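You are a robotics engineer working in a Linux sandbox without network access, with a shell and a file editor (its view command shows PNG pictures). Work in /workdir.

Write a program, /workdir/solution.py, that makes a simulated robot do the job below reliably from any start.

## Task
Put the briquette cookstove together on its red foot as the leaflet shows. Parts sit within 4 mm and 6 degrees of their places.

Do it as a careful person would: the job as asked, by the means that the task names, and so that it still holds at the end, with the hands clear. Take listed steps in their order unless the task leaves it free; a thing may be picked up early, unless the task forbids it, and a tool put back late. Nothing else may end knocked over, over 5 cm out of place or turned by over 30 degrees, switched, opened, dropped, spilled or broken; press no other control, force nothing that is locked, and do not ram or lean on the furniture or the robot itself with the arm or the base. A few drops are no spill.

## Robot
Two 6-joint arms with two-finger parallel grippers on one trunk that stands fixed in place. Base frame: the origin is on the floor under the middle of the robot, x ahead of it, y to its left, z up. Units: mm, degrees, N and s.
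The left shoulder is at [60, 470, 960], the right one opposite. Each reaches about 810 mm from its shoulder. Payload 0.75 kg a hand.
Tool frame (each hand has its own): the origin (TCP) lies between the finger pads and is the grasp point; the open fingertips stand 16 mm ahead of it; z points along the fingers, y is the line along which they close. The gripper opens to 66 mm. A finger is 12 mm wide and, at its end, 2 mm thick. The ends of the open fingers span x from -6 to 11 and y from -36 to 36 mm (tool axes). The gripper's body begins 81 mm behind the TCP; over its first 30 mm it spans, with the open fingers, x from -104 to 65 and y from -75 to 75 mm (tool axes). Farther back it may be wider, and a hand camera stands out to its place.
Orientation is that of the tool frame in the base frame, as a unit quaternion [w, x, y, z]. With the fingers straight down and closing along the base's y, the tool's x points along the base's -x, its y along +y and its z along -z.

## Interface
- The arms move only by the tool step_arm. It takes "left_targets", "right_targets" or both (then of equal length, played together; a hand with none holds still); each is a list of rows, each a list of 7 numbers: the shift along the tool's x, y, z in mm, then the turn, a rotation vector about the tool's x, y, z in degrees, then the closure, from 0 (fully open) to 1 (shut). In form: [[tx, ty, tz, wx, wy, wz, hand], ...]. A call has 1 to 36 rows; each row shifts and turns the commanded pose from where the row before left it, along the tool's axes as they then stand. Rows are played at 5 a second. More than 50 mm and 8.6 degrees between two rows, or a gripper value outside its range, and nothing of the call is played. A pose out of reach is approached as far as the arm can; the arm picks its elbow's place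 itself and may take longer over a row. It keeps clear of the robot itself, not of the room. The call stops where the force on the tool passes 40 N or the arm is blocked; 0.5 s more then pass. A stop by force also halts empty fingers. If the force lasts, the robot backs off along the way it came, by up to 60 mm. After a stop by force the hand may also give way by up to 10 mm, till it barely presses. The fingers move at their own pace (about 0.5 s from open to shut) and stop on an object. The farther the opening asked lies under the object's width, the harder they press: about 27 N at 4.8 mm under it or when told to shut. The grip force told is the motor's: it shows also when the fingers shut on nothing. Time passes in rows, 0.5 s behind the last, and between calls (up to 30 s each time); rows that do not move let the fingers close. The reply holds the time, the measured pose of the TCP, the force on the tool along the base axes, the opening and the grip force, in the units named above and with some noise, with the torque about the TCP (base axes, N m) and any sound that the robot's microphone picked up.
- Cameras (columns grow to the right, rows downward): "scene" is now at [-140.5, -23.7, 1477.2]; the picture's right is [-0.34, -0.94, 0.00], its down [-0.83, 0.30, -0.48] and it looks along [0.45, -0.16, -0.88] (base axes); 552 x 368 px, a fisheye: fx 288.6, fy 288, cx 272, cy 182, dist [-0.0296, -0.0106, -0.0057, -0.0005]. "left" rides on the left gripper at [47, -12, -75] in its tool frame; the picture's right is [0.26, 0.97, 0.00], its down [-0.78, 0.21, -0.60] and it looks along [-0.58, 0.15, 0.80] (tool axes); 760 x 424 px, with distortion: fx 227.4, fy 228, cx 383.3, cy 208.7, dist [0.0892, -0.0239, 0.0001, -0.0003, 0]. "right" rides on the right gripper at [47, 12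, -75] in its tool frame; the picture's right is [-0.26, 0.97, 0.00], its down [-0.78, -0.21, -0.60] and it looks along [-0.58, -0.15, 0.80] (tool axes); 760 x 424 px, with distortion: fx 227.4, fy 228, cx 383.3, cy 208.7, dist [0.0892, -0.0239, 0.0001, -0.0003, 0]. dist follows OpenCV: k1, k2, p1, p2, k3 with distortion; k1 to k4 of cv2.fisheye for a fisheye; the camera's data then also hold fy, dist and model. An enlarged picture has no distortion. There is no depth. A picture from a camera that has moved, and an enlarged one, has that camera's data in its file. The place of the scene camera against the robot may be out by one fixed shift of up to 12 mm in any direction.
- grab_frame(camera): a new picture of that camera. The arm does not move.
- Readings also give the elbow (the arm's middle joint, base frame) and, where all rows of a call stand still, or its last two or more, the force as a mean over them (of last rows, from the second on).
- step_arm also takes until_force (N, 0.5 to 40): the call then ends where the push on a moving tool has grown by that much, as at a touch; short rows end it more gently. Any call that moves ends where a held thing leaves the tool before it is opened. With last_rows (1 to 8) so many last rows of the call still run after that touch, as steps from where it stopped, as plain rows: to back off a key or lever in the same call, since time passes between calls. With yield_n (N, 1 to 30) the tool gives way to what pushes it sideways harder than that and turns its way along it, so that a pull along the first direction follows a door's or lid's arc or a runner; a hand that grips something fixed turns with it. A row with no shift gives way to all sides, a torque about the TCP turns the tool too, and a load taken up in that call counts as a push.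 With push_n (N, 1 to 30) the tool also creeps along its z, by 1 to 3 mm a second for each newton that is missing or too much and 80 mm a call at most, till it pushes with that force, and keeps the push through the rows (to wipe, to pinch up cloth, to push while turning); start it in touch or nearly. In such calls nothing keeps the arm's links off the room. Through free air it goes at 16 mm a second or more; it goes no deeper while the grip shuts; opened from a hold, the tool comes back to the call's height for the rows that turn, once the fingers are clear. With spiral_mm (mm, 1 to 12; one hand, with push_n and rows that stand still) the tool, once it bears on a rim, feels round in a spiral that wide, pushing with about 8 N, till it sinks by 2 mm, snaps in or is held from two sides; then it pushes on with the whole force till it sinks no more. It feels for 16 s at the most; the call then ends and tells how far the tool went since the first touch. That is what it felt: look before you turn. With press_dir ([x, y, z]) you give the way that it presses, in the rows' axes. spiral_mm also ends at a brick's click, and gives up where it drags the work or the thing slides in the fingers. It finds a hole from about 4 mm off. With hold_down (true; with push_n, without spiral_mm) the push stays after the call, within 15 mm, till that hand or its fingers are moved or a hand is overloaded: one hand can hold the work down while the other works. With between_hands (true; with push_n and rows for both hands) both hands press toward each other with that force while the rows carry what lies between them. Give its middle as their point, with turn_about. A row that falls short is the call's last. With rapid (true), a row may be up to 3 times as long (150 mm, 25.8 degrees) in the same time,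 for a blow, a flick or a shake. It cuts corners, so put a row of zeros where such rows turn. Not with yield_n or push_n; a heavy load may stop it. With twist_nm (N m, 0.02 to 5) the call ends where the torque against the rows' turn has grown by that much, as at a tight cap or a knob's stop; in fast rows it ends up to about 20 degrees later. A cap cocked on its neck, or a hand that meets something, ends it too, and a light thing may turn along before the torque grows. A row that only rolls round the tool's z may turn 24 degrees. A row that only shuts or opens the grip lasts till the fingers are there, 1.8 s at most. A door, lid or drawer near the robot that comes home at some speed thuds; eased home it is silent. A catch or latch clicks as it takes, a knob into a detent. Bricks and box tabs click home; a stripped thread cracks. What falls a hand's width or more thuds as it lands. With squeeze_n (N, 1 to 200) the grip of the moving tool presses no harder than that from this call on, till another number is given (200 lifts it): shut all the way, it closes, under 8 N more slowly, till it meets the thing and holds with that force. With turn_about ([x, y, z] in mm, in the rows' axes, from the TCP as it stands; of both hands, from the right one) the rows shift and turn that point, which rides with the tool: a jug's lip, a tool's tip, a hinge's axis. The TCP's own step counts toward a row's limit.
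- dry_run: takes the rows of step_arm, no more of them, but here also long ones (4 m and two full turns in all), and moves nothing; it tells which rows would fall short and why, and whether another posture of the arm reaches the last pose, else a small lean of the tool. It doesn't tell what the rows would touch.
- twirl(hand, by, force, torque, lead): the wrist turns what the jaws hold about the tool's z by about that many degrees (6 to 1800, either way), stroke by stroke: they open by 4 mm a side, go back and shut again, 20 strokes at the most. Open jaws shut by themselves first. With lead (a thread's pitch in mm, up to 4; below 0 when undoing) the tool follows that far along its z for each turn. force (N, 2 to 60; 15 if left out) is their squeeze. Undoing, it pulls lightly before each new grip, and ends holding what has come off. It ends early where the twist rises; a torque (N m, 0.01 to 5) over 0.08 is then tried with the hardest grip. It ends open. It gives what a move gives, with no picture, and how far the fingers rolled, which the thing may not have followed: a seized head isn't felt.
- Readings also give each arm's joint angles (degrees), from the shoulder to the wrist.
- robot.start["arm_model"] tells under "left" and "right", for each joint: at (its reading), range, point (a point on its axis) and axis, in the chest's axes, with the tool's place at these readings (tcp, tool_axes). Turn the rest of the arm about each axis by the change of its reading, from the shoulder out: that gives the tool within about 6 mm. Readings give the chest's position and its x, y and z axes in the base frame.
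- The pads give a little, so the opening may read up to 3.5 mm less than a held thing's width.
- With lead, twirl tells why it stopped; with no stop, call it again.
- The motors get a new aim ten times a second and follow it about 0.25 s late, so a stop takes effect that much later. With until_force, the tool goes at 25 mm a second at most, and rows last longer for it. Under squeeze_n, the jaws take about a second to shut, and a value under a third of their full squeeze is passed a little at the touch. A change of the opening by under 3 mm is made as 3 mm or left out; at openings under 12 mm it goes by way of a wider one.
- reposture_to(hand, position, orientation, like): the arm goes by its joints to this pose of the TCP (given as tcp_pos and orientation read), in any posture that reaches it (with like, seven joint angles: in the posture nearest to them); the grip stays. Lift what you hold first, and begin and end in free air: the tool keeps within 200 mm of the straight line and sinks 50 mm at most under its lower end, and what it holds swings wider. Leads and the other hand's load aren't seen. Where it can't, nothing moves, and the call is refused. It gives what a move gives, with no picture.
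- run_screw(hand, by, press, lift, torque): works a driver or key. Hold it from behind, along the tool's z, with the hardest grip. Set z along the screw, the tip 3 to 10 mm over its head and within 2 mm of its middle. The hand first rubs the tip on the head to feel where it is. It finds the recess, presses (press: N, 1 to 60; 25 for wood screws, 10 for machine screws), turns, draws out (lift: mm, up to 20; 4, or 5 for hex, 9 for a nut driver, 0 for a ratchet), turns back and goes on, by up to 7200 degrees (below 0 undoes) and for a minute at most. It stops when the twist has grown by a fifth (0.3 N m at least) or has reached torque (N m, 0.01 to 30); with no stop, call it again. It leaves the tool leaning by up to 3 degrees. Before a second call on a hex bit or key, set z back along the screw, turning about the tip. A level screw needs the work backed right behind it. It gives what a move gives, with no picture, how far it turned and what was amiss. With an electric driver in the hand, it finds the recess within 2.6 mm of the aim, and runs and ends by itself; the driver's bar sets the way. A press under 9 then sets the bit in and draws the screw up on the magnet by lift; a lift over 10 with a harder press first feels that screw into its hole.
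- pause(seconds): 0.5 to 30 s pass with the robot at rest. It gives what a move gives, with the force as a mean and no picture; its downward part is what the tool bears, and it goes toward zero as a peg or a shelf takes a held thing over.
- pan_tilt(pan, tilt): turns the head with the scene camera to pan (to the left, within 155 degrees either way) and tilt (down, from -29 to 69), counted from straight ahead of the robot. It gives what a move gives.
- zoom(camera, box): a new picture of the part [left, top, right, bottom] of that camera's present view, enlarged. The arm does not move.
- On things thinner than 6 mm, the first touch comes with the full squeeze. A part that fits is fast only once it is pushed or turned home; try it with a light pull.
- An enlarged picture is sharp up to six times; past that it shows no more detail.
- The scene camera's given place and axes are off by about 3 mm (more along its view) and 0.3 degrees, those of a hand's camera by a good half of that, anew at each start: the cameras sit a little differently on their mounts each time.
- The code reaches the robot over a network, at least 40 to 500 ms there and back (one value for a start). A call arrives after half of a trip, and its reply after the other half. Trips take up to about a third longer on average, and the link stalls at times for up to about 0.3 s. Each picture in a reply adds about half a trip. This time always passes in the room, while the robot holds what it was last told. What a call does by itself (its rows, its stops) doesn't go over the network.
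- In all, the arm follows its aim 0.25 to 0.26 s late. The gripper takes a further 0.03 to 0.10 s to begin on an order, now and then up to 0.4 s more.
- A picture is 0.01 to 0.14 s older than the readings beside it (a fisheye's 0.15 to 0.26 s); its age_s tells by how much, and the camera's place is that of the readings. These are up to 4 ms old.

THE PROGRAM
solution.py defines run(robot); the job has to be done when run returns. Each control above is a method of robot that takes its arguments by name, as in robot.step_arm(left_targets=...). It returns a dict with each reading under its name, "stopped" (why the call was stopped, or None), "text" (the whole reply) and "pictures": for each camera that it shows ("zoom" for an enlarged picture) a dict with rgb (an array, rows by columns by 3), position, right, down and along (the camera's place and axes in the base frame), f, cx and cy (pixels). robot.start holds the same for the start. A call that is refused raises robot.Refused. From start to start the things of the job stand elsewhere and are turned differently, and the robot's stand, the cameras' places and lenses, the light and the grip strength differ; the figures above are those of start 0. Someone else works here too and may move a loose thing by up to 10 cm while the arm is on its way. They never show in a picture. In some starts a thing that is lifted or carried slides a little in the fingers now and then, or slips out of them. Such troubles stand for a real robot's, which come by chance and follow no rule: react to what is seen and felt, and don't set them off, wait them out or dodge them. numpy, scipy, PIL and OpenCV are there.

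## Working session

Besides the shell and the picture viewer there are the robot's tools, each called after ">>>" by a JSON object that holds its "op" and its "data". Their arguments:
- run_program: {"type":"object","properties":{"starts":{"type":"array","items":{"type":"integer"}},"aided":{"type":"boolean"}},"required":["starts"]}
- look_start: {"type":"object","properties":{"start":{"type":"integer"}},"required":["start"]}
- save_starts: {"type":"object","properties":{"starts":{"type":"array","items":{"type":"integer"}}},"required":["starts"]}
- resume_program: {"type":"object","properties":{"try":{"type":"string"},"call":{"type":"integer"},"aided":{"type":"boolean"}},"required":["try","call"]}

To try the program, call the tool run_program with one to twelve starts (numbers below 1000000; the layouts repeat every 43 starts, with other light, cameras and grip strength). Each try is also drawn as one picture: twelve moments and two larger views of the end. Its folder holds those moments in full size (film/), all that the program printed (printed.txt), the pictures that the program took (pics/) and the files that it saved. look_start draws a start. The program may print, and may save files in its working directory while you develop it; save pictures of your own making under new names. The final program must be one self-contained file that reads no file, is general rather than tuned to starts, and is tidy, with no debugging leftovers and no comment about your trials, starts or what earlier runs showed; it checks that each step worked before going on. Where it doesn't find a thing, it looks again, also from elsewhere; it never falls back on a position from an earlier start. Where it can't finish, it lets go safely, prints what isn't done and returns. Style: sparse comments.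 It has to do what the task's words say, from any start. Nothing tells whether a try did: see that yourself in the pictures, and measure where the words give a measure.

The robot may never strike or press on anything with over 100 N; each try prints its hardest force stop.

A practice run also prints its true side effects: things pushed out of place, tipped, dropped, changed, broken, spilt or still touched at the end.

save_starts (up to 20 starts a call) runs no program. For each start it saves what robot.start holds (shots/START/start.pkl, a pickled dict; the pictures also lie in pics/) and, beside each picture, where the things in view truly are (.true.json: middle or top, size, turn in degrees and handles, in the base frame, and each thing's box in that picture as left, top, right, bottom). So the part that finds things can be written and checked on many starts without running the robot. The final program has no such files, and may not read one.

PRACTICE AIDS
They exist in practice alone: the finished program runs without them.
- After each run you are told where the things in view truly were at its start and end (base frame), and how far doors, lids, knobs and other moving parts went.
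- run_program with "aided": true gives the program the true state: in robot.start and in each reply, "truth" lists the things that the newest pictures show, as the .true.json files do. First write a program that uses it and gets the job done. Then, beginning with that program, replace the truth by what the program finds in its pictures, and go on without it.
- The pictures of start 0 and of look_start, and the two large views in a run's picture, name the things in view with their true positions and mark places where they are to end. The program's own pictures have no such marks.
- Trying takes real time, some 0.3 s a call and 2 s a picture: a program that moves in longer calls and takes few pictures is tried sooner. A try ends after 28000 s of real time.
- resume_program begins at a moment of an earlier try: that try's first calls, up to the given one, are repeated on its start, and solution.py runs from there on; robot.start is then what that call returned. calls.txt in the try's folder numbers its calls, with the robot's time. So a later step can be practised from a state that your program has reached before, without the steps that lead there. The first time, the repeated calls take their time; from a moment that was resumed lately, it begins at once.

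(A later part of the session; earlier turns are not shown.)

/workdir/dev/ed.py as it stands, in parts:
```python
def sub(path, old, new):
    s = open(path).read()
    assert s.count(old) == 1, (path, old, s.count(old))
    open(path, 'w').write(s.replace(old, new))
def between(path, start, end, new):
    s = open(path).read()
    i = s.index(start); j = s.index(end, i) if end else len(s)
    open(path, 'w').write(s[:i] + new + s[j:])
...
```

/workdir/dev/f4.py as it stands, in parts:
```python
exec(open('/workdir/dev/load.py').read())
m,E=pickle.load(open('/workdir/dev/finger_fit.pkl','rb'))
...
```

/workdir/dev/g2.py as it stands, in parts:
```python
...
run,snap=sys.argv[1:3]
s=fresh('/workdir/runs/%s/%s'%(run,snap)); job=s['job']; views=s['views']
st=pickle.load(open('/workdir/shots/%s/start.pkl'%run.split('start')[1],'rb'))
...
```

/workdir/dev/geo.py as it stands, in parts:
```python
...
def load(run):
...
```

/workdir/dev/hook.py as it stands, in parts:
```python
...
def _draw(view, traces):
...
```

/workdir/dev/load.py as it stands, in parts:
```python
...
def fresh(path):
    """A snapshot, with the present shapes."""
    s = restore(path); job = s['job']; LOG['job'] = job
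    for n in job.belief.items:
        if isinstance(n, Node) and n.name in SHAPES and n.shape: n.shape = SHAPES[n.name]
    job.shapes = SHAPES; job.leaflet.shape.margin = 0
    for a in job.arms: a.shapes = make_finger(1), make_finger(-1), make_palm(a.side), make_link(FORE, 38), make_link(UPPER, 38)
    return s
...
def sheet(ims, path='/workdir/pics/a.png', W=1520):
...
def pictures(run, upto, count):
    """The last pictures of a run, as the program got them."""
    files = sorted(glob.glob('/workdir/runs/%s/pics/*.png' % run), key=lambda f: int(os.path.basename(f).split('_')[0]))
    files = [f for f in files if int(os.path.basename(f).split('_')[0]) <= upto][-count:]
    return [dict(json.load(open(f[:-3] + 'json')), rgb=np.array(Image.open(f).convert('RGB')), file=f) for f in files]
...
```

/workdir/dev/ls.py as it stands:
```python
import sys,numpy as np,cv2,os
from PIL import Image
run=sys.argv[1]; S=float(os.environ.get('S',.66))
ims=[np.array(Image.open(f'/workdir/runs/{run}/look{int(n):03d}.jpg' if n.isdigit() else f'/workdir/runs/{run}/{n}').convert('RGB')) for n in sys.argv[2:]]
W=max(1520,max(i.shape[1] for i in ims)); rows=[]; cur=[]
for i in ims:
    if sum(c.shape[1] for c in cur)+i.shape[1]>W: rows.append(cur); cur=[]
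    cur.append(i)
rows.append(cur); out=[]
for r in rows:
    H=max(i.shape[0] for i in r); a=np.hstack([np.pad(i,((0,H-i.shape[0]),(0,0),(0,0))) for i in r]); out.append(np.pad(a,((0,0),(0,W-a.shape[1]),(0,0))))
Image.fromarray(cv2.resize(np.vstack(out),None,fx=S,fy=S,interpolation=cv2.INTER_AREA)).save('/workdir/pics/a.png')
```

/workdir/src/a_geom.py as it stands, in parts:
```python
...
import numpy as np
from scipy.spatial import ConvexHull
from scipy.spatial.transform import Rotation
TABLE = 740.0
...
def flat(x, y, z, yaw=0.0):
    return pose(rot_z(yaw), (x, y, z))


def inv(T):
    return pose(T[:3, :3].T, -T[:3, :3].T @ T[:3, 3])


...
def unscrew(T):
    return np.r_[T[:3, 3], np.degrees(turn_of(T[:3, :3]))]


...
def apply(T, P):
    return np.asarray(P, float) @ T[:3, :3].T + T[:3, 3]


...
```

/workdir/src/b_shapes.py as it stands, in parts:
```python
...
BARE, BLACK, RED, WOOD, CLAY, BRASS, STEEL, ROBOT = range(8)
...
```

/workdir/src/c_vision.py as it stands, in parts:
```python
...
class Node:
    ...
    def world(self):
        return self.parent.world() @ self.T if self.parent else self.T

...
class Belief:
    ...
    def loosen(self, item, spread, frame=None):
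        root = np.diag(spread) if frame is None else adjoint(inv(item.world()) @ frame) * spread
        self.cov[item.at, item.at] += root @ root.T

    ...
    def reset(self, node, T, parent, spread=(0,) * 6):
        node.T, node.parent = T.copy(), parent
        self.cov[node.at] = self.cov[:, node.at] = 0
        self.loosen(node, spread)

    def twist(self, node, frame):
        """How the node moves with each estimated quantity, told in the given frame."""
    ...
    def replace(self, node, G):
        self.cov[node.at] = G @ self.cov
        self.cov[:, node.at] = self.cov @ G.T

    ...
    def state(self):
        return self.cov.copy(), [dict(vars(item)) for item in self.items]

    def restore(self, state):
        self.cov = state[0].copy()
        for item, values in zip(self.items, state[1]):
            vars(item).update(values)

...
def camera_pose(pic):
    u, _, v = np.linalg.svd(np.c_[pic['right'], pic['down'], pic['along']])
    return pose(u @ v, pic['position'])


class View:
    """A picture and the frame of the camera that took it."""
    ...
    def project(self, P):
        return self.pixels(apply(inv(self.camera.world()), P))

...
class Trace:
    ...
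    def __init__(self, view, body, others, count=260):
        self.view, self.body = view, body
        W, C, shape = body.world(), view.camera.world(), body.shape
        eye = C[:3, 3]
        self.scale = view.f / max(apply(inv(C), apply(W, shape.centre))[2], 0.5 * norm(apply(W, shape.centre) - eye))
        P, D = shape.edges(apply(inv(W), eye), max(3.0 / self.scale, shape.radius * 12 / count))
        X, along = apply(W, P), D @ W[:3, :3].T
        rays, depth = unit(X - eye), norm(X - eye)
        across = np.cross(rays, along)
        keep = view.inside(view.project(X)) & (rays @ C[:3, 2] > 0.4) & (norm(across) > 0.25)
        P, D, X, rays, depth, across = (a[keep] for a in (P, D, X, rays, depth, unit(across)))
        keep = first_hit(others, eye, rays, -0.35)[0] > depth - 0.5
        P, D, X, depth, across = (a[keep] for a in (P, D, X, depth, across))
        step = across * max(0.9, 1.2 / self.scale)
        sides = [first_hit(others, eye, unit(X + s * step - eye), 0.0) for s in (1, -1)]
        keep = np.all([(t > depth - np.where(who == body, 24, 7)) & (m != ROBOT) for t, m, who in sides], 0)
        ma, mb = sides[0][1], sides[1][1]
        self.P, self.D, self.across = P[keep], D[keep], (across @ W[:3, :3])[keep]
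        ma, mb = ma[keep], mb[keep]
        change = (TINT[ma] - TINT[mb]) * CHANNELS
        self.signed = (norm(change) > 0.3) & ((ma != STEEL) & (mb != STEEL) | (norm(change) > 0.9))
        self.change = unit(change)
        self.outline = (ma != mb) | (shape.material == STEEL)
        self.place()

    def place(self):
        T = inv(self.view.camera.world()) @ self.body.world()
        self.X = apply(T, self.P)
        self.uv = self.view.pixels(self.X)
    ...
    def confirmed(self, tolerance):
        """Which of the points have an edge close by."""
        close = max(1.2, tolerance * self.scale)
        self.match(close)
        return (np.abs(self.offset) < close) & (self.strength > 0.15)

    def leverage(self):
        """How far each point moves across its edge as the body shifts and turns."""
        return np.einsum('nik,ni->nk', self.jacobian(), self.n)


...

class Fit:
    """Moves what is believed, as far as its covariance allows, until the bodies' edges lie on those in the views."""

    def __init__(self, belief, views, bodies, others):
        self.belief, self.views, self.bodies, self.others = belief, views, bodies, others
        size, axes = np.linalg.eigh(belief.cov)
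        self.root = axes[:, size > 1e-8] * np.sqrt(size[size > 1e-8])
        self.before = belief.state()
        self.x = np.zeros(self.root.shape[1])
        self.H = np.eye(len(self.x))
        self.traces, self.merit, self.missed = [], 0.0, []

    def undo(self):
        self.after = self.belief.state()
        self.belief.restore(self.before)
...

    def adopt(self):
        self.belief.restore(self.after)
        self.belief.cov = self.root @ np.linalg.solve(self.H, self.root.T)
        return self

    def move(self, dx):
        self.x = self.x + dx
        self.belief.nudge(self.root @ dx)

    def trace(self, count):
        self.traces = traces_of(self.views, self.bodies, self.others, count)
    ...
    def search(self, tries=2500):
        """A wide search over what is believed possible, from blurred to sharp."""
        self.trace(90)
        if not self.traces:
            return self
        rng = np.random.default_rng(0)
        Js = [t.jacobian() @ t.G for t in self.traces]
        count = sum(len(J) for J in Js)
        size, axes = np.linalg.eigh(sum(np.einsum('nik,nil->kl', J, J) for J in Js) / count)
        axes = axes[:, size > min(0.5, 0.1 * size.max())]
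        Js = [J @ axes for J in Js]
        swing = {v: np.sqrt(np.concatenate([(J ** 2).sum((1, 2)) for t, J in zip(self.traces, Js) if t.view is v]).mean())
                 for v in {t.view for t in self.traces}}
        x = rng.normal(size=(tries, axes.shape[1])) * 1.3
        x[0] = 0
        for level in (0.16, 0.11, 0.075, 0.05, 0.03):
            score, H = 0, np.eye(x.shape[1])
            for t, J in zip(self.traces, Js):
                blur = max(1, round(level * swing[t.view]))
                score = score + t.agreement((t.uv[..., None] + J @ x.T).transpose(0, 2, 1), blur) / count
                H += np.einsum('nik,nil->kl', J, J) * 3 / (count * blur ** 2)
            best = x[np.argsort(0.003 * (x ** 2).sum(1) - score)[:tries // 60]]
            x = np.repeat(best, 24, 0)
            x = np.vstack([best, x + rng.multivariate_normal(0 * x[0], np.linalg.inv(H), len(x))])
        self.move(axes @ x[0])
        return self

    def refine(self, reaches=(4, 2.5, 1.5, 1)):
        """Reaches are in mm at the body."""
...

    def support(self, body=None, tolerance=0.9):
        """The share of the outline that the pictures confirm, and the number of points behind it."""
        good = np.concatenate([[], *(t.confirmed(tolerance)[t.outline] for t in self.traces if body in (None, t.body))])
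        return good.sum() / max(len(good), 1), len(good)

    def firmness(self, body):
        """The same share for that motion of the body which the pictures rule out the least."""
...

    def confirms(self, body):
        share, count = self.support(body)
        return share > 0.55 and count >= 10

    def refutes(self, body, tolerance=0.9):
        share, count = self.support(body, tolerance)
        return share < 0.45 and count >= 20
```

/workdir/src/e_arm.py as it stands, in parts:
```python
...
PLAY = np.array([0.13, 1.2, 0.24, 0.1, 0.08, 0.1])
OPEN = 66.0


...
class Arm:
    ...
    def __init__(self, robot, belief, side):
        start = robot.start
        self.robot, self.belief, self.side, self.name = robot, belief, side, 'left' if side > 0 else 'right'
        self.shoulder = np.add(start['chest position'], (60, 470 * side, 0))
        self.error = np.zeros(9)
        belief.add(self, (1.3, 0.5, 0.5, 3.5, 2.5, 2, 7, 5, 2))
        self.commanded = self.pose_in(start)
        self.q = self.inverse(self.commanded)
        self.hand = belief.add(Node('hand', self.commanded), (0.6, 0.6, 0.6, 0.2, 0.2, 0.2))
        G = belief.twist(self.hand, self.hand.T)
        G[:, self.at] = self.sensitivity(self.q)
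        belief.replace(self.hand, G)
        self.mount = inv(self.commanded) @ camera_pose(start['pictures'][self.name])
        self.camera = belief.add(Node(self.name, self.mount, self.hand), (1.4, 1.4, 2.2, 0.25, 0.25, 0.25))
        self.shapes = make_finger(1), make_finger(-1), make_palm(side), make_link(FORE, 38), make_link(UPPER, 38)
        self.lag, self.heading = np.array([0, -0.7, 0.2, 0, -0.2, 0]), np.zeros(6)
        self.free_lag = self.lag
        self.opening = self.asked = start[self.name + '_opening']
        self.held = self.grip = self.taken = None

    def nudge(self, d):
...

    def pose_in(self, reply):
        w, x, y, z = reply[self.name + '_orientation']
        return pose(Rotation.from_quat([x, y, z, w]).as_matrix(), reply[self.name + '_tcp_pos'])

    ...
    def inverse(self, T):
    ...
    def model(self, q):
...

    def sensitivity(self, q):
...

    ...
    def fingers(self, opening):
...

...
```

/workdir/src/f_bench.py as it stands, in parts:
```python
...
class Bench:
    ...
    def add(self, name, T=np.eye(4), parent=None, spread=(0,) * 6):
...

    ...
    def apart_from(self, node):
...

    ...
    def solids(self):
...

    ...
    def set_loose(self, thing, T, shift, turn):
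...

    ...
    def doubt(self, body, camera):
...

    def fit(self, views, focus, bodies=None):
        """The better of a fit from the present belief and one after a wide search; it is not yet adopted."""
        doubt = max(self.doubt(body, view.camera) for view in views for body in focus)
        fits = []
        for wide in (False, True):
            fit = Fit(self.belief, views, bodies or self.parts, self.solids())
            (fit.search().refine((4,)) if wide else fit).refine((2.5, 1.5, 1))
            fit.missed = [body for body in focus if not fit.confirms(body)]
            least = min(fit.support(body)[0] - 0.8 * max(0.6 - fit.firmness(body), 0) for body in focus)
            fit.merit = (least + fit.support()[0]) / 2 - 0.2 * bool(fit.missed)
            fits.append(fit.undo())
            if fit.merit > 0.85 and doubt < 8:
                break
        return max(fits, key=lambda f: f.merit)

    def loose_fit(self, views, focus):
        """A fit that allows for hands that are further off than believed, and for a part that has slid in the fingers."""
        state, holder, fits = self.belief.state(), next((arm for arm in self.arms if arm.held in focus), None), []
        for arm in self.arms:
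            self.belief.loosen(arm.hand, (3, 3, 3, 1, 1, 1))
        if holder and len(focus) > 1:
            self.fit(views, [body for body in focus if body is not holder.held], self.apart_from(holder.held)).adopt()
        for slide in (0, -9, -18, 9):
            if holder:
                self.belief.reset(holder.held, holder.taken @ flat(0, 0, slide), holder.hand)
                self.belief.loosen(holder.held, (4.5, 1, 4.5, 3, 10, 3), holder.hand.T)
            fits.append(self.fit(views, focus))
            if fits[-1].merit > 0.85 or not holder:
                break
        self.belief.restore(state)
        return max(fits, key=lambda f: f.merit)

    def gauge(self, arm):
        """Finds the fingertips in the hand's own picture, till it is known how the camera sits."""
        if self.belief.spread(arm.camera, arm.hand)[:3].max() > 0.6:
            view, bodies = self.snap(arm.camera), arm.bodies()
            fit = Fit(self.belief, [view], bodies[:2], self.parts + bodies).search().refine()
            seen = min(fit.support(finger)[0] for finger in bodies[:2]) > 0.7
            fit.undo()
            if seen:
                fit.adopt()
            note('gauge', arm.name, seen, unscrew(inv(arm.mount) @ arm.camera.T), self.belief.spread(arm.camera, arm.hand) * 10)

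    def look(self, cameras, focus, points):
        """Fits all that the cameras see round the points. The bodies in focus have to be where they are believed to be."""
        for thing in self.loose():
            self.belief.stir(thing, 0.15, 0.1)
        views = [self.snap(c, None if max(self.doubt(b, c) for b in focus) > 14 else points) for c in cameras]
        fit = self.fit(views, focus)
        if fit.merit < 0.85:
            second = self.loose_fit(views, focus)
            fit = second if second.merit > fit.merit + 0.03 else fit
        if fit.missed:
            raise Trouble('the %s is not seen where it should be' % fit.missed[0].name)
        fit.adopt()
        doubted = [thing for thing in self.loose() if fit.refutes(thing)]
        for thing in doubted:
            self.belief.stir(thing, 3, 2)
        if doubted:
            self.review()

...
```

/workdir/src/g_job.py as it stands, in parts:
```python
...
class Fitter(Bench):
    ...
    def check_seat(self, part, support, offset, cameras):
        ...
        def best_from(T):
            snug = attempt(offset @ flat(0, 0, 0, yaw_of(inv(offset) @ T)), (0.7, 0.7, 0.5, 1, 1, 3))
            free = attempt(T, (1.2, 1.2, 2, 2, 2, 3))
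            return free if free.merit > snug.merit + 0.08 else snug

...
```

```bash
cd /workdir && ls runs/022_start27/pics | grep -n "left" | head; cat > dev/f1.py <<'E'
exec(open('/workdir/dev/load.py').read())
def setup(run, snap, idx, thing, xy):
    job = fresh('/workdir/runs/%s/%s' % (run, snap))['job']; b = job.belief; arm = job.left
    pic = pictures(run, idx, 1)[0]; print(pic['file'])
    arm.held = None; arm.grip = None; arm.opening = 66
    arm.error = np.zeros(9); b.cov[arm.at] = b.cov[:, arm.at] = 0; b.loosen(arm, (1.3, 0.5, 0.5, 3.5, 2.5, 2, 7, 5, 2))
    T = camera_pose(pic) @ inv(arm.mount); arm.q = arm.inverse(T)
    b.reset(arm.hand, T, None, (0.8, 0.8, 0.8, 0.25, 0.25, 0.25))
    G = b.twist(arm.hand, arm.hand.T); G[:, arm.at] = arm.sensitivity(arm.q); b.replace(arm.hand, G)
    part = job.things[thing]; job.set_loose(part, flat(*xy, 740), 7, 0)
    return job, arm, part, View(pic, arm.camera)
if __name__ != 'x':
    job, arm, part, view = setup('022_start27', 'snap0115_trouble.pkl', int(sys.argv[1]), 'cup', (454.7, 473.5))
    print('doubt', job.doubt(part, arm.camera))
    rng0 = np.random.default_rng
    for seed in range(10):
        np.random.default_rng = lambda s: rng0(seed)
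        t0 = time.process_time()
        f = Fit(job.belief, [view], job.parts, job.solids()).search()
        s0 = f.support(part, 2)[0]
        f.refine((4,)).refine((2.5, 1.5, 1))
        print(seed, '%.2f' % s0, np.round(f.support(part), 2) * [100, 1], '%.2f' % f.firmness(part), 'x2 %.1f' % (f.x @ f.x), arm.error, part.T[:2, 3], '%.1fs' % (time.process_time() - t0))
        f.undo()
E
python dev/f1.py $(ls runs/022_start27/pics | grep "left.png" | sed -n 3p | cut -d_ -f1)
```

```text
1:000_left.json
2:000_left.png
123:105_left.json
124:105_left.png
125:106_left.json
126:106_left.png
/workdir/runs/022_start27/pics/106_left.png
doubt 26.505056708449438
0 0.70 [ 72. 295.] 0.27 x2 11.7 [ 2.5 -0.5 -0.3 -3.5 -2.9 -0.6 -0.3  5.5  0.9] [456.9 462. ] 0.2s
1 0.67 [ 72. 297.] 0.34 x2 12.4 [ 2.6 -0.5 -0.3 -4.2 -2.2 -0.6  1.1  5.6  1. ] [455.1 461.7] 0.1s
2 0.69 [ 73. 296.] 0.29 x2 11.8 [ 2.5 -0.5 -0.3 -3.5 -2.9 -0.5 -0.3  5.6  0.9] [456.8 461.8] 0.1s
3 0.68 [ 68. 298.] 0.33 x2 11.8 [ 2.7 -0.5 -0.3 -4.2 -1.7 -1.   2.1  5.3  1. ] [453.9 462.5] 0.1s
4 0.67 [ 72. 296.] 0.29 x2 11.8 [ 2.5 -0.5 -0.3 -3.3 -3.  -0.6 -0.6  5.6  0.9] [457.1 461.9] 0.1s
5 0.67 [ 73. 297.] 0.31 x2 12.1 [ 2.5 -0.5 -0.3 -3.8 -2.7 -0.4  0.3  5.7  0.9] [456.2 461.6] 0.1s
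6 0.69 [ 73. 296.] 0.29 x2 11.9 [ 2.5 -0.5 -0.3 -3.5 -2.9 -0.5 -0.3  5.6  0.9] [456.8 461.7] 0.1s
7 0.66 [ 72. 297.] 0.34 x2 12.2 [ 2.6 -0.5 -0.3 -3.9 -2.6 -0.9  0.3  5.5  0.9] [456. 462.] 0.1s
8 0.70 [ 73. 298.] 0.38 x2 12.3 [ 2.7 -0.5 -0.3 -4.1 -2.3 -1.1  0.8  5.4  0.9] [455.3 462.3] 0.1s
9 0.66 [ 74. 298.] 0.36 x2 12.3 [ 2.7 -0.5 -0.3 -4.  -2.3 -1.2  0.7  5.4  0.9] [455.4 462.3] 0.1s
```

```bash
cd /workdir && ls shots/27 shots/27/pics; python -c "
import json
for t in json.load(open('/workdir/shots/27/pics/000_scene.true.json')) if 1 else []: print(t)
" | cut -c1-200 | head -20; cat > dev/f2.py <<'E'
__name__='x'
src=open('/workdir/dev/f1.py').read().replace("if __name__ != 'x':","if 0:")
exec(src)
job, arm, part, view = setup('022_start27', 'snap0115_trouble.pkl', 106, 'cup', (454.7, 473.5))
ims=[]
for k in (1,2,3):
  job.belief.cov *= 1
  st=job.belief.state()
  job.belief.cov = job.belief.cov*k*k
  f = Fit(job.belief, [view], job.parts, job.solids()).search(6000).refine()
  print(k, np.round(f.support(part), 2) * [100, 1], '%.2f' % f.firmness(part), 'x2 %.1f' % (f.x @ f.x), arm.error, part.T[:2, 3], unscrew(inv(arm.model(arm.q))@arm.hand.T))
  u=view.project(apply(part.world(), part.shape.centre)); im=_draw(view,f.traces)[::-1,::-1]; x,y=u.astype(int)
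  ims.append(cv2.resize(np.ascontiguousarray(im[max(y-90,0):y+90,x-90:x+90][::-1,::-1]),None,fx=2.7,fy=2.7,interpolation=cv2.INTER_CUBIC))
  job.belief.restore(st)
sheet(ims)
E
python dev/f2.py
```

```text
shots/27:
pics
start.pkl

shots/27/pics:
000_left.json
000_left.png
000_left.true.json
000_right.json
000_right.png
000_right.true.json
000_scene.json
000_scene.png
000_scene.true.json
time_s
things
/workdir/runs/022_start27/pics/106_left.png
1 [ 73. 296.] 0.33 x2 12.2 [ 2.6 -0.5 -0.3 -3.9 -2.6 -0.6  0.3  5.7  0.9] [456.  461.7] [0.5 0.2 0.3 0.  0.2 0.1]
2 [ 75. 297.] 0.36 x2 3.6 [ 2.8 -0.6 -0.3 -4.1 -3.  -1.8 -1.2  5.4  1. ] [457.4 462.1] [0.1 0.1 1.2 0.1 0.5 0.2]
3 [ 30. 139.] 0.14 x2 6.1 [ -5.2   0.   -0.4 -10.6  -8.4   0.9  12.7 -10.9  -0.4] [444.4 492.6] [ 3.8 -3.5  7.1  0.2  0.3  0.6]
```

View /workdir/pics/a.png

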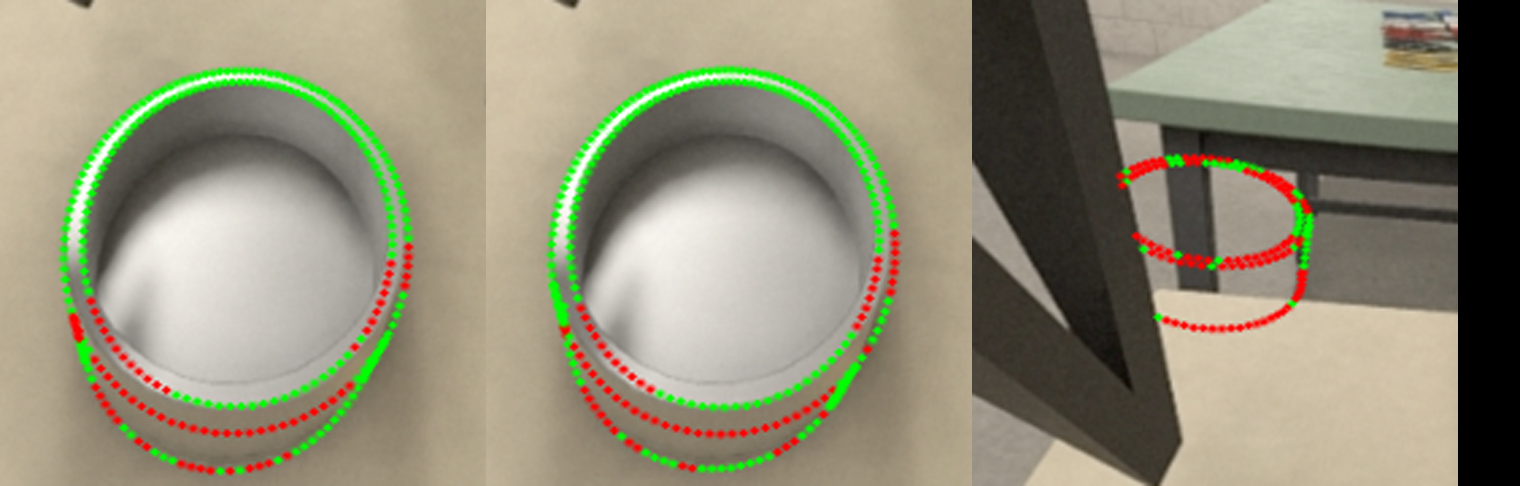

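```bash
cd /workdir && grep -n "look11[0-9]\|look12[0-2]\|released" runs/022_start25/log.txt | cut -c1-200 | tail -22; python - <<'E'
from PIL import Image
import numpy as np
a=[np.array(Image.open(f'/workdir/runs/{r}/look{n:03d}.jpg')) for r,n in (('022_start25',119),('022_start26',1),('022_start3',87))]
print([i.shape for i in a])
Image.fromarray(np.vstack([a[0],np.hstack(a[1:])])).save('/workdir/pics/a.png')
E
```

```text
210:385  554 released jacket [ 0.8  0.1  0.3  0.1  0.  -1.3] 0.94
232:425  614 released ring [ 0.1 -0.9 -0.1 -0.1  0.1  0.7] 0.98
254:467  676 released rest [ 0.3  0.2  0.  -0.  -0.4 -0.1] 0.96
263:488  725    look110 rest+ring [15.7, 15.7] |r 0.88/93 d0.2,0.4|l 0.99/121 d0.1,0.4|r 1.00/47 d0.1,0.0|l 0.66/103 d0.0,0.0 all 0.88 firm 0.82 0.42
264:488  725    look111 rest+ring [17.0, 17.0] |r 0.88/93 d8.8,0.4|l 0.99/121 d9.0,0.4|r 1.00/47 d0.2,0.0|l 0.66/103 d0.0,0.0 all 0.88 firm 0.82 0.42
265:488  725    look112 rest+ring [18.4, 18.4] |r 0.66/62 d7.9,8.1|l 0.20/166 d7.9,8.1|r 0.96/49 d0.0,0.0|l 0.66/103 d0.0,0.0 all 0.63 firm 0.11 0.42
266:488  725    look113 rest+ring [14.5, 14.5] |r 0.88/93 d9.0,0.4|l 0.99/121 d9.0,0.4|r 1.00/47 d0.0,0.0|l 0.66/103 d0.0,0.0 all 0.88 firm 0.82 0.42
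268:493  735    look114 rest+ring [1.2, 1.8] |r 0.97/93 d0.2,0.2|l 0.99/155 d0.2,0.3|r 0.72/46 d0.3,0.1|l 0.57/75 d0.2,0.1 all 0.86 firm 0.92 0.30
269:493  735    look115 ring [7.6, 8.9] |r 0.74/46 d0.3,0.2|l 0.61/75 d0.4,0.5 all 0.78 firm 0.36
270:493  735    look116 rest+ring [15.7, 15.7] |r 0.97/93 d0.4,0.3|l 0.99/155 d0.3,0.3|r 0.72/46 d0.2,0.0|l 0.57/72 d0.1,0.1 all 0.87 firm 0.93 0.28
271:493  735    look117 rest+ring [17.0, 17.0] |r 0.97/93 d8.8,0.2|l 0.99/156 d9.0,0.3|r 0.72/46 d0.2,0.1|l 0.57/72 d0.1,0.1 all 0.87 firm 0.93 0.28
272:493  735    look118 rest+ring [18.4, 18.4] |r 0.97/93 d17.6,0.2|l 0.99/156 d18.0,0.4|r 0.72/46 d0.3,0.1|l 0.57/72 d0.0,0.0 all 0.87 firm 0.93 0.28
273:493  735    look119 rest+ring [14.5, 14.5] |r 0.97/93 d9.0,0.2|l 0.99/156 d9.0,0.3|r 0.74/46 d0.0,0.1|l 0.57/72 d0.1,0.1 all 0.87 firm 0.92 0.29
275:496  742    look120 rest+ring [1.2, 1.5] |r 0.90/93 d0.1,0.1|l 0.97/151 d0.2,0.1|r 0.71/45 d0.2,0.1|l 0.60/67 d0.0,0.0 all 0.85 firm 0.87 0.31
276:496  742    look121 ring [7.5, 8.9] |r 0.71/45 d0.0,0.1|l 0.62/64 d0.3,0.5 all 0.77 firm 0.33
277:496  742    look122 rest+ring [15.7, 15.7] |r 0.89/93 d0.4,0.3|l 1.00/150 d0.4,0.4|r 0.71/45 d0.2,0.1|l 0.64/64 d0.1,0.1 all 0.87 firm 0.85 0.33
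330:534  808 released rest [ 0.7 -0.4  0.1 -0.3 -0.  -0.4] 0.94
364:602  898 released rest [-0.1 -0.1  0.2  0.   0.  -0. ] 0.96
369:608  919 released ring [ 0.9  0.3 -0.   0.1 -0.1 -0.8] 0.93
372:610  919 released rest [ 0.1 -0.1 -0.1  0.2 -0.  -0.2] 0.87
375:612  919 released rest [ 0.1  0.2  0.1 -0.2 -0.1 -0.2] 0.9
378:614  919 released rest [ 0.4  0.  -0.   0.1 -0.   0. ] 0.92
[(422, 1520, 3), (424, 760, 3), (422, 760, 3)]Traceback (most recent call last):
  File "<stdin>", line 5, in <module>
    return _nx.concatenate(arrs, 1, dtype=dtype, casting=casting)
           ~~~~~~~~~~~~~~~^^^^^^^^^^^^^^^^^^^^^^^^^^^^^^^^^^^^^^^
ValueError: all the input array dimensions except for the concatenation axis must match exactly, but along dimension 0, the array at index 0 has size 424 and the array at index 1 has size 422
```

```bash
cd /workdir && S=1 python dev/ls.py 022_start25 119 ../022_start26/look001.jpg ../022_start3/look087.jpg
```

```text
(no output)
```

View /workdir/pics/a.png

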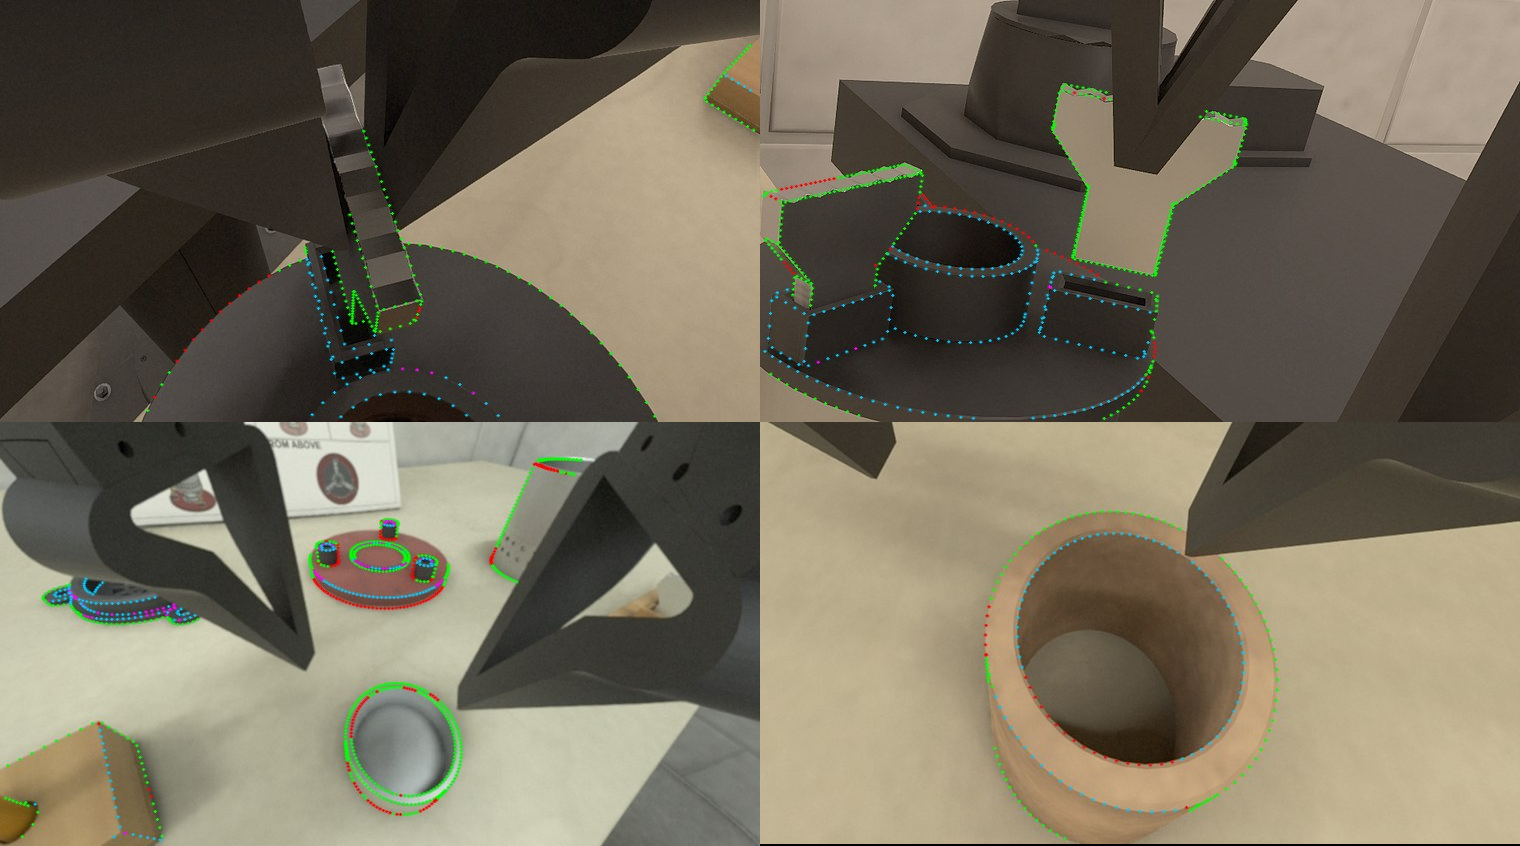

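```bash
cd /workdir && cat dev/ed.py && cat > /tmp/e1.py <<'E'
exec(open('/workdir/dev/ed.py').read())
sub(A, "from scipy.spatial import ConvexHull", "from scipy.linalg import eigh\nfrom scipy.spatial import ConvexHull")
sub(C, """        self.outline = (ma != mb) | (shape.material == STEEL)
""", """        self.outline = (ma != mb) | (shape.material == STEEL)
        # Beside the table the background is unknown, and may be as dark as the part.
        ground = eye + rays[keep] * (TABLE - eye[2]) / np.minimum(rays[keep, 2:], -1e-3)
        murky = (ma + mb == BARE + BLACK) & ((ground[:, 0] < 390) | (np.abs(ground[:, 1]) > 750))
        self.owed = np.where(murky, 0.3, 1.0)
""")
sub(C, """        P, D, X, depth, across = (a[keep] for a in (P, D, X, depth, across))""", """        P, D, X, rays, depth, across = (a[keep] for a in (P, D, X, rays, depth, across))""")
between(C, "    def support(self, body=None", "    def confirms(self", '''    def support(self, body=None, tolerance=0.9, view=None):
        """The share of the outline that the pictures confirm, and the number of points behind it."""
        good = count = 0
        for t in self.traces:
            if body in (None, t.body) and view in (None, t.view):
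                seen = t.confirmed(tolerance)
                good, count = good + (seen & t.outline).sum(), count + np.maximum(seen, t.owed)[t.outline].sum()
        return good / max(count, 1), count

    def firmness(self, body):
        """The same share for that motion of the body which the pictures rule out the least."""
        sure = told = np.diag(np.repeat([1, np.radians(body.shape.radius) ** 2], 3))
        for t in self.traces:
            if t.body is body:
                good = t.confirmed(0.9)
                J = t.leverage() * (np.where(t.outline, 1, 0.5) * np.maximum(good, t.owed) ** 0.5)[:, None] / t.scale
                sure, told = sure + J[good].T @ J[good], told + J.T @ J
        return eigh(sure, told)[0][0]

    def slack(self):
        """The motion that shifts the unconfirmed points by a millimetre and spares the confirmed ones the most."""
        good = np.concatenate([t.confirmed(0.9) for t in self.traces])
        J = np.vstack([t.leverage() @ t.G / t.scale for t in self.traces])
        way = eigh(J.T @ J, J[good].T @ J[good] + np.eye(len(self.x)))[1][:, -1]
        return way * np.sqrt((~good).sum() / max(((J @ way) ** 2).sum(), 1e-9))

    def judge(self, focus):
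        """Rates the fit by how well the bodies in focus are seen, and sets it aside."""
        shares = {body: [self.support(body, view=view) for view in self.views] for body in focus}
        self.missed = [body for body in focus if not self.confirms(body) or any(s < 0.3 and n > 40 for s, n in shares[body])]
        least = min(self.support(body)[0] - 0.8 * max(0.6 - self.firmness(body), 0) for body in focus)
        self.merit = (least + self.support()[0]) / 2 - 0.2 * bool(self.missed)
        self.jumps = [self.x + length * self.slack() for length in (2.5, -2.5, 5, -5) if self.traces and self.merit < GOOD]
        return self.undo()

''')
sub(C, """        self.traces, self.merit, self.missed = [], 0.0, []
""", """        self.traces, self.merit = [], 1.0
""")
sub(C, """        self.belief.restore(self.after)
        self.belief.cov = self.root @ np.linalg.solve(self.H, self.root.T)
""", """        \"\"\"Takes the fit over; the poorer it is, the more of the former doubt stays.\"\"\"
        kept = np.clip((GOOD - self.merit) / 0.25, 0, 1) ** 2
        self.belief.restore(self.after)
        self.belief.cov = kept * self.before[0] + (1 - kept) * self.root @ np.linalg.solve(self.H, self.root.T)
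""")
sub(C, """        self.belief.nudge(self.root @ dx)
""", """        self.belief.nudge(self.root @ dx)
        return self
""")
sub(C, """        self.move(axes @ x[0])
        return self
""", """        return self.move(axes @ x[0])
""")
sub(C, """class Fit:
""", """GOOD = 0.85


class Fit:
""")
between(F, "    def fit(self, views, focus", "    def gauge(self", '''    def fit(self, views, focus, bodies=None):
        """The best of a fit from the present belief, one after a wide search, and jumps from there; not yet adopted."""
        def new():
            return Fit(self.belief, views, bodies or self.parts, self.solids())

        fit = new().refine((2.5, 1.5, 1)).judge(focus)
        if fit.merit < GOOD or max(self.doubt(body, view.camera) for view in views for body in focus) > 8:
            fit = better(fit, new().search().refine().judge(focus), 0)
        for x in fit.jumps:
            fit = better(fit, new().move(x).refine((1.5, 1, 1)).judge(focus))
        return fit

    def loose_fit(self, views, focus):
        """A fit that allows for hands that are further off than believed, and for a part that has slid in the fingers."""
        state, holder, fits = self.belief.state(), next((arm for arm in self.arms if arm.held in focus), None), []
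        for arm in self.arms:
            self.belief.loosen(arm.hand, (3, 3, 3, 1, 1, 1))
        if holder and len(focus) > 1:
            for view in views:
                fit = self.fit([view], [body for body in focus if body is not holder.held], self.apart_from(holder.held))
                if not fit.missed:
                    fit.adopt()
        for slide in (0, -9, -18, 9):
            if holder:
                self.belief.reset(holder.held, holder.taken @ flat(0, 0, slide), holder.hand)
                self.belief.loosen(holder.held, (4.5, 1, 4.5, 3, 10, 3), holder.hand.T)
            fits.append(self.fit(views, focus))
            if fits[-1].merit > GOOD or not holder:
                break
        self.belief.restore(state)
        return max(fits, key=lambda f: f.merit)

''')
sub(F, """        if fit.merit < 0.85:
            second = self.loose_fit(views, focus)
            fit = second if second.merit > fit.merit + 0.03 else fit
""", """        if fit.merit < GOOD:
            fit = better(fit, self.loose_fit(views, focus))
""")
sub(C, """        return share < 0.45 and count >= 20
""", """        return share < 0.45 and count >= 20


def better(fit, rival, margin=0.03):
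    return rival if rival.merit > fit.merit + margin else fit
""")
sub(G, """            return free if free.merit > snug.merit + 0.08 else snug""", """            return better(snug, free, 0.08)""")
sub(E, """        belief.add(self, (1.3, 0.5, 0.5, 3.5, 2.5, 2, 7, 5, 2))
""", """        belief.add(self, self.error)
""")
sub(E, """        G = belief.twist(self.hand, self.hand.T)
        G[:, self.at] = self.sensitivity(self.q)
        belief.replace(self.hand, G)
        self.mount""", """        self.distrust()
        self.mount""")
sub(E, """    def pose_in(self""", """    def distrust(self):
        \"\"\"Allows for as much error in the joints and the base as an arm has before anything is learnt.\"\"\"
        root = np.zeros((len(self.belief.cov), 9))
        root[self.at], root[self.hand.at] = np.diag(OFFSETS), self.sensitivity(self.q) * OFFSETS
        self.belief.cov += root @ root.T

    def pose_in(self""")
sub(E, """OPEN = 66.0
""", """OFFSETS = np.array([1.3, 0.5, 0.5, 3.5, 2.5, 2, 7, 5, 2])
OPEN = 66.0
""")
E
python /tmp/e1.py && cat > dev/f3.py <<'E'
__name__='x'
exec(open('/workdir/dev/f1.py').read().replace("if __name__ != 'x':","if 0:"))
_note = lambda *a: print(*[round(float(x), 2) if isinstance(x, (float, np.floating)) else x for x in a])
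job, arm, part, view = setup('022_start27', 'snap0115_trouble.pkl', 106, 'cup', (454.7, 473.5))
t0=time.process_time(); f = job.fit([view], [part]); f.adopt(); print(f.merit, arm.error, part.T[:2,3], time.process_time()-t0)
for snap in ('0115', '0136', '0400'):
  for unl in (0, 1):
    s = fresh('/workdir/runs/022_start27/snap%s_trouble.pkl' % snap); job, views = s['job'], s['views']
    focus = [job.things['cup'], job.foot]
    if unl:
        for a in job.arms: a.distrust()
    print('---', snap, unl, [job.doubt(job.foot, v.camera) for v in views])
    t0=time.process_time(); f = job.fit(views, focus)
    if f.merit < GOOD: f = better(f, job.loose_fit(views, focus))
    f.adopt(); print('=>', f.merit, f.missed, job.left.error, time.process_time()-t0)
E
python dev/f3.py 2>&1 | cut -c1-190
```

```text
def sub(path, old, new):
    s = open(path).read()
    assert s.count(old) == 1, (path, old, s.count(old))
    open(path, 'w').write(s.replace(old, new))
def between(path, start, end, new):
    s = open(path).read()
    i = s.index(start); j = s.index(end, i) if end else len(s)
    open(path, 'w').write(s[:i] + new + s[j:])
A, B, C, D, E, F, G = ('/workdir/src/' + n + '.py' for n in 'a_geom b_shapes c_vision d_table e_arm f_bench g_job'.split())
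/workdir/runs/022_start27/pics/106_left.png
   look001 cup [26.5] |l 0.96/295 d20.0,0.8 all 0.96 firm 0.81
0.9627118644067797 [ 1.1 -0.2 -0.2  0.9 -0.1  0.1  3.3  2.3  0.6] [451.4 469. ] 1.2373946450000002
--- 0115 0 [np.float64(2.6492193463167135), np.float64(0.9646245115306502)]
   look002 cup+foot [1.8, 2.7] |l 0.95/310 d0.0,0.2|r 0.39/238 d1.1,0.4|l 0.06/121 d1.0,0.3|r 0.80/127 d0.1,0.0 all 0.61 firm 0.41 0.08
   look003 foot [8.5] |l 0.17/99 d6.4,1.2 all 0.17 firm 0.11
   look004 foot [9.6] |r 0.80/126 d0.2,0.1 all 0.70 firm 0.60
   look005 cup+foot [14.2, 16.3] |l 0.95/310 d1.7,0.9|r 0.40/242 d1.3,2.4|l 0.09/117 d1.6,1.8|r 0.80/128 d0.0,0.0 all 0.63 firm 0.40 0.10
   look006 cup+foot [15.3, 17.2] |l 0.95/310 d9.2,0.9|r 0.47/240 d14.4,2.1|l 0.07/112 d9.8,1.8|r 0.80/147 d0.1,0.0 all 0.65 firm 0.51 0.13
   look007 cup+foot [16.5, 18.3] |l 0.40/265 d1.3,2.1|r 0.40/210 d5.3,3.1|l 0.05/104 d4.2,1.0|r 0.88/129 d0.0,0.0 all 0.46 firm 0.24 0.08
   look008 cup+foot [13.4, 15.6] |l 0.95/310 d9.0,0.9|r 0.46/239 d9.8,2.3|l 0.06/113 d9.4,1.9|r 0.79/145 d0.1,0.0 all 0.64 firm 0.49 0.13
=> 0.1769352188780201 [<<run_path>.Node object at 0x7ffbb7f0c440>] [ 2.1 -0.3 -0.1  0.4 -1.7  1.2  3.1  7.   0.8] 20.90456068
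--- 0115 1 [np.float64(32.77069348933015), np.float64(34.68864308904098)]
   look009 cup+foot [1.8, 40.0] |l 0.95/310 d0.1,0.2|r 0.42/244 d3.1,3.4|l 0.06/113 d2.9,3.3|r 0.80/128 d0.2,0.1 all 0.64 firm 0.41 0.10
   look010 foot [33.8] |l 0.96/112 d23.1,3.1 all 0.96 firm 0.84
   look011 foot [36.0] |r 0.97/136 d0.4,0.0 all 0.97 firm 0.93
   look012 cup+foot [14.2, 14.3] |l 0.97/301 d1.2,0.9|r 0.90/245 d1.1,1.0|l 0.96/111 d0.1,0.1|r 0.97/135 d0.1,0.0 all 0.95 firm 0.86 0.90
=> 0.9459958646005158 [] [ 1.3 -0.1  0.1 -0.5  0.4 -0.4 -1.9  5.6  0.5] 6.181887412000002
--- 0136 0 [np.float64(2.049143821230388), np.float64(1.183654557986402)]
   look013 cup+foot [1.8, 2.6] |l 0.95/310 d0.1,0.1|r 0.38/293 d0.9,0.2|l 0.13/116 d0.8,0.2|r 0.82/156 d0.1,0.0 all 0.64 firm 0.39 0.12
   look014 foot [8.3] |l 0.97/109 d20.6,2.9 all 0.97 firm 0.71
   look015 foot [9.5] |r 0.95/143 d0.2,0.0 all 0.95 firm 0.92
   look016 cup+foot [14.2, 14.3] |l 0.94/309 d1.4,1.1|r 0.92/303 d1.2,1.1|l 0.97/109 d0.1,0.0|r 0.96/143 d0.1,0.0 all 0.94 firm 0.82 0.85
=> 0.9313881603596853 [] [ 2.  -0.1 -0.1  0.6 -1.8  0.5  2.8  6.7  1.1] 6.377447155999999
--- 0136 1 [np.float64(32.85474612387186), np.float64(38.7290291096758)]
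   look017 cup+foot [1.8, 42.7] |l 0.94/310 d0.3,0.2|r 0.92/304 d20.0,3.0|l 0.96/109 d20.8,2.9|r 0.97/143 d0.6,0.1 all 0.94 firm 0.83 0.85
=> 0.9356073676365042 [] [ 1.2 -0.1 -0.   0.   0.6 -0.9 -1.8  5.9  1.2] 1.195549188000001
--- 0400 0 [np.float64(2.043995383308876), np.float64(1.0285048575942255)]
   look018 cup+foot [2.4, 3.1] |l 0.95/310 d0.1,0.8|r 0.35/292 d1.0,0.7|l 0.14/121 d1.0,0.3|r 0.85/154 d0.2,0.0 all 0.63 firm 0.38 0.14
   look019 foot [8.2] |l 1.00/101 d17.4,4.3 all 1.00 firm 1.00
   look020 foot [9.5] |r 0.92/148 d0.4,0.0 all 0.93 firm 0.87
   look021 cup+foot [14.2, 14.2] |l 0.96/309 d0.8,0.9|r 0.89/300 d0.7,0.9|l 1.00/100 d0.1,0.1|r 0.93/149 d0.1,0.0 all 0.93 firm 0.86 0.91
=> 0.9288633660662635 [] [ 1.6  0.1 -0.3  0.  -1.5  0.8  4.9 10.2  1.8] 6.803847095000002
--- 0400 1 [np.float64(32.839223155403104), np.float64(38.48848084649032)]
   look022 cup+foot [2.4, 42.8] |l 0.95/309 d0.1,0.3|r 0.57/306 d8.7,6.3|l 0.17/95 d8.4,6.6|r 0.86/155 d0.3,0.0 all 0.72 firm 0.44 0.21
   look023 foot [33.8] |l 1.00/101 d17.4,4.4 all 1.00 firm 1.00
   look024 foot [39.7] |r 0.92/148 d0.4,0.0 all 0.93 firm 0.87
   look025 cup+foot [14.2, 14.2] |l 0.96/309 d0.8,0.8|r 0.89/300 d0.7,0.8|l 0.99/101 d0.0,0.0|r 0.93/149 d0.1,0.0 all 0.93 firm 0.86 0.91
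=> 0.9275323696465585 [] [ 1.4  0.1 -0.3 -2.6  1.3  0.7  5.1  9.9  2.1] 5.201542582999998
```

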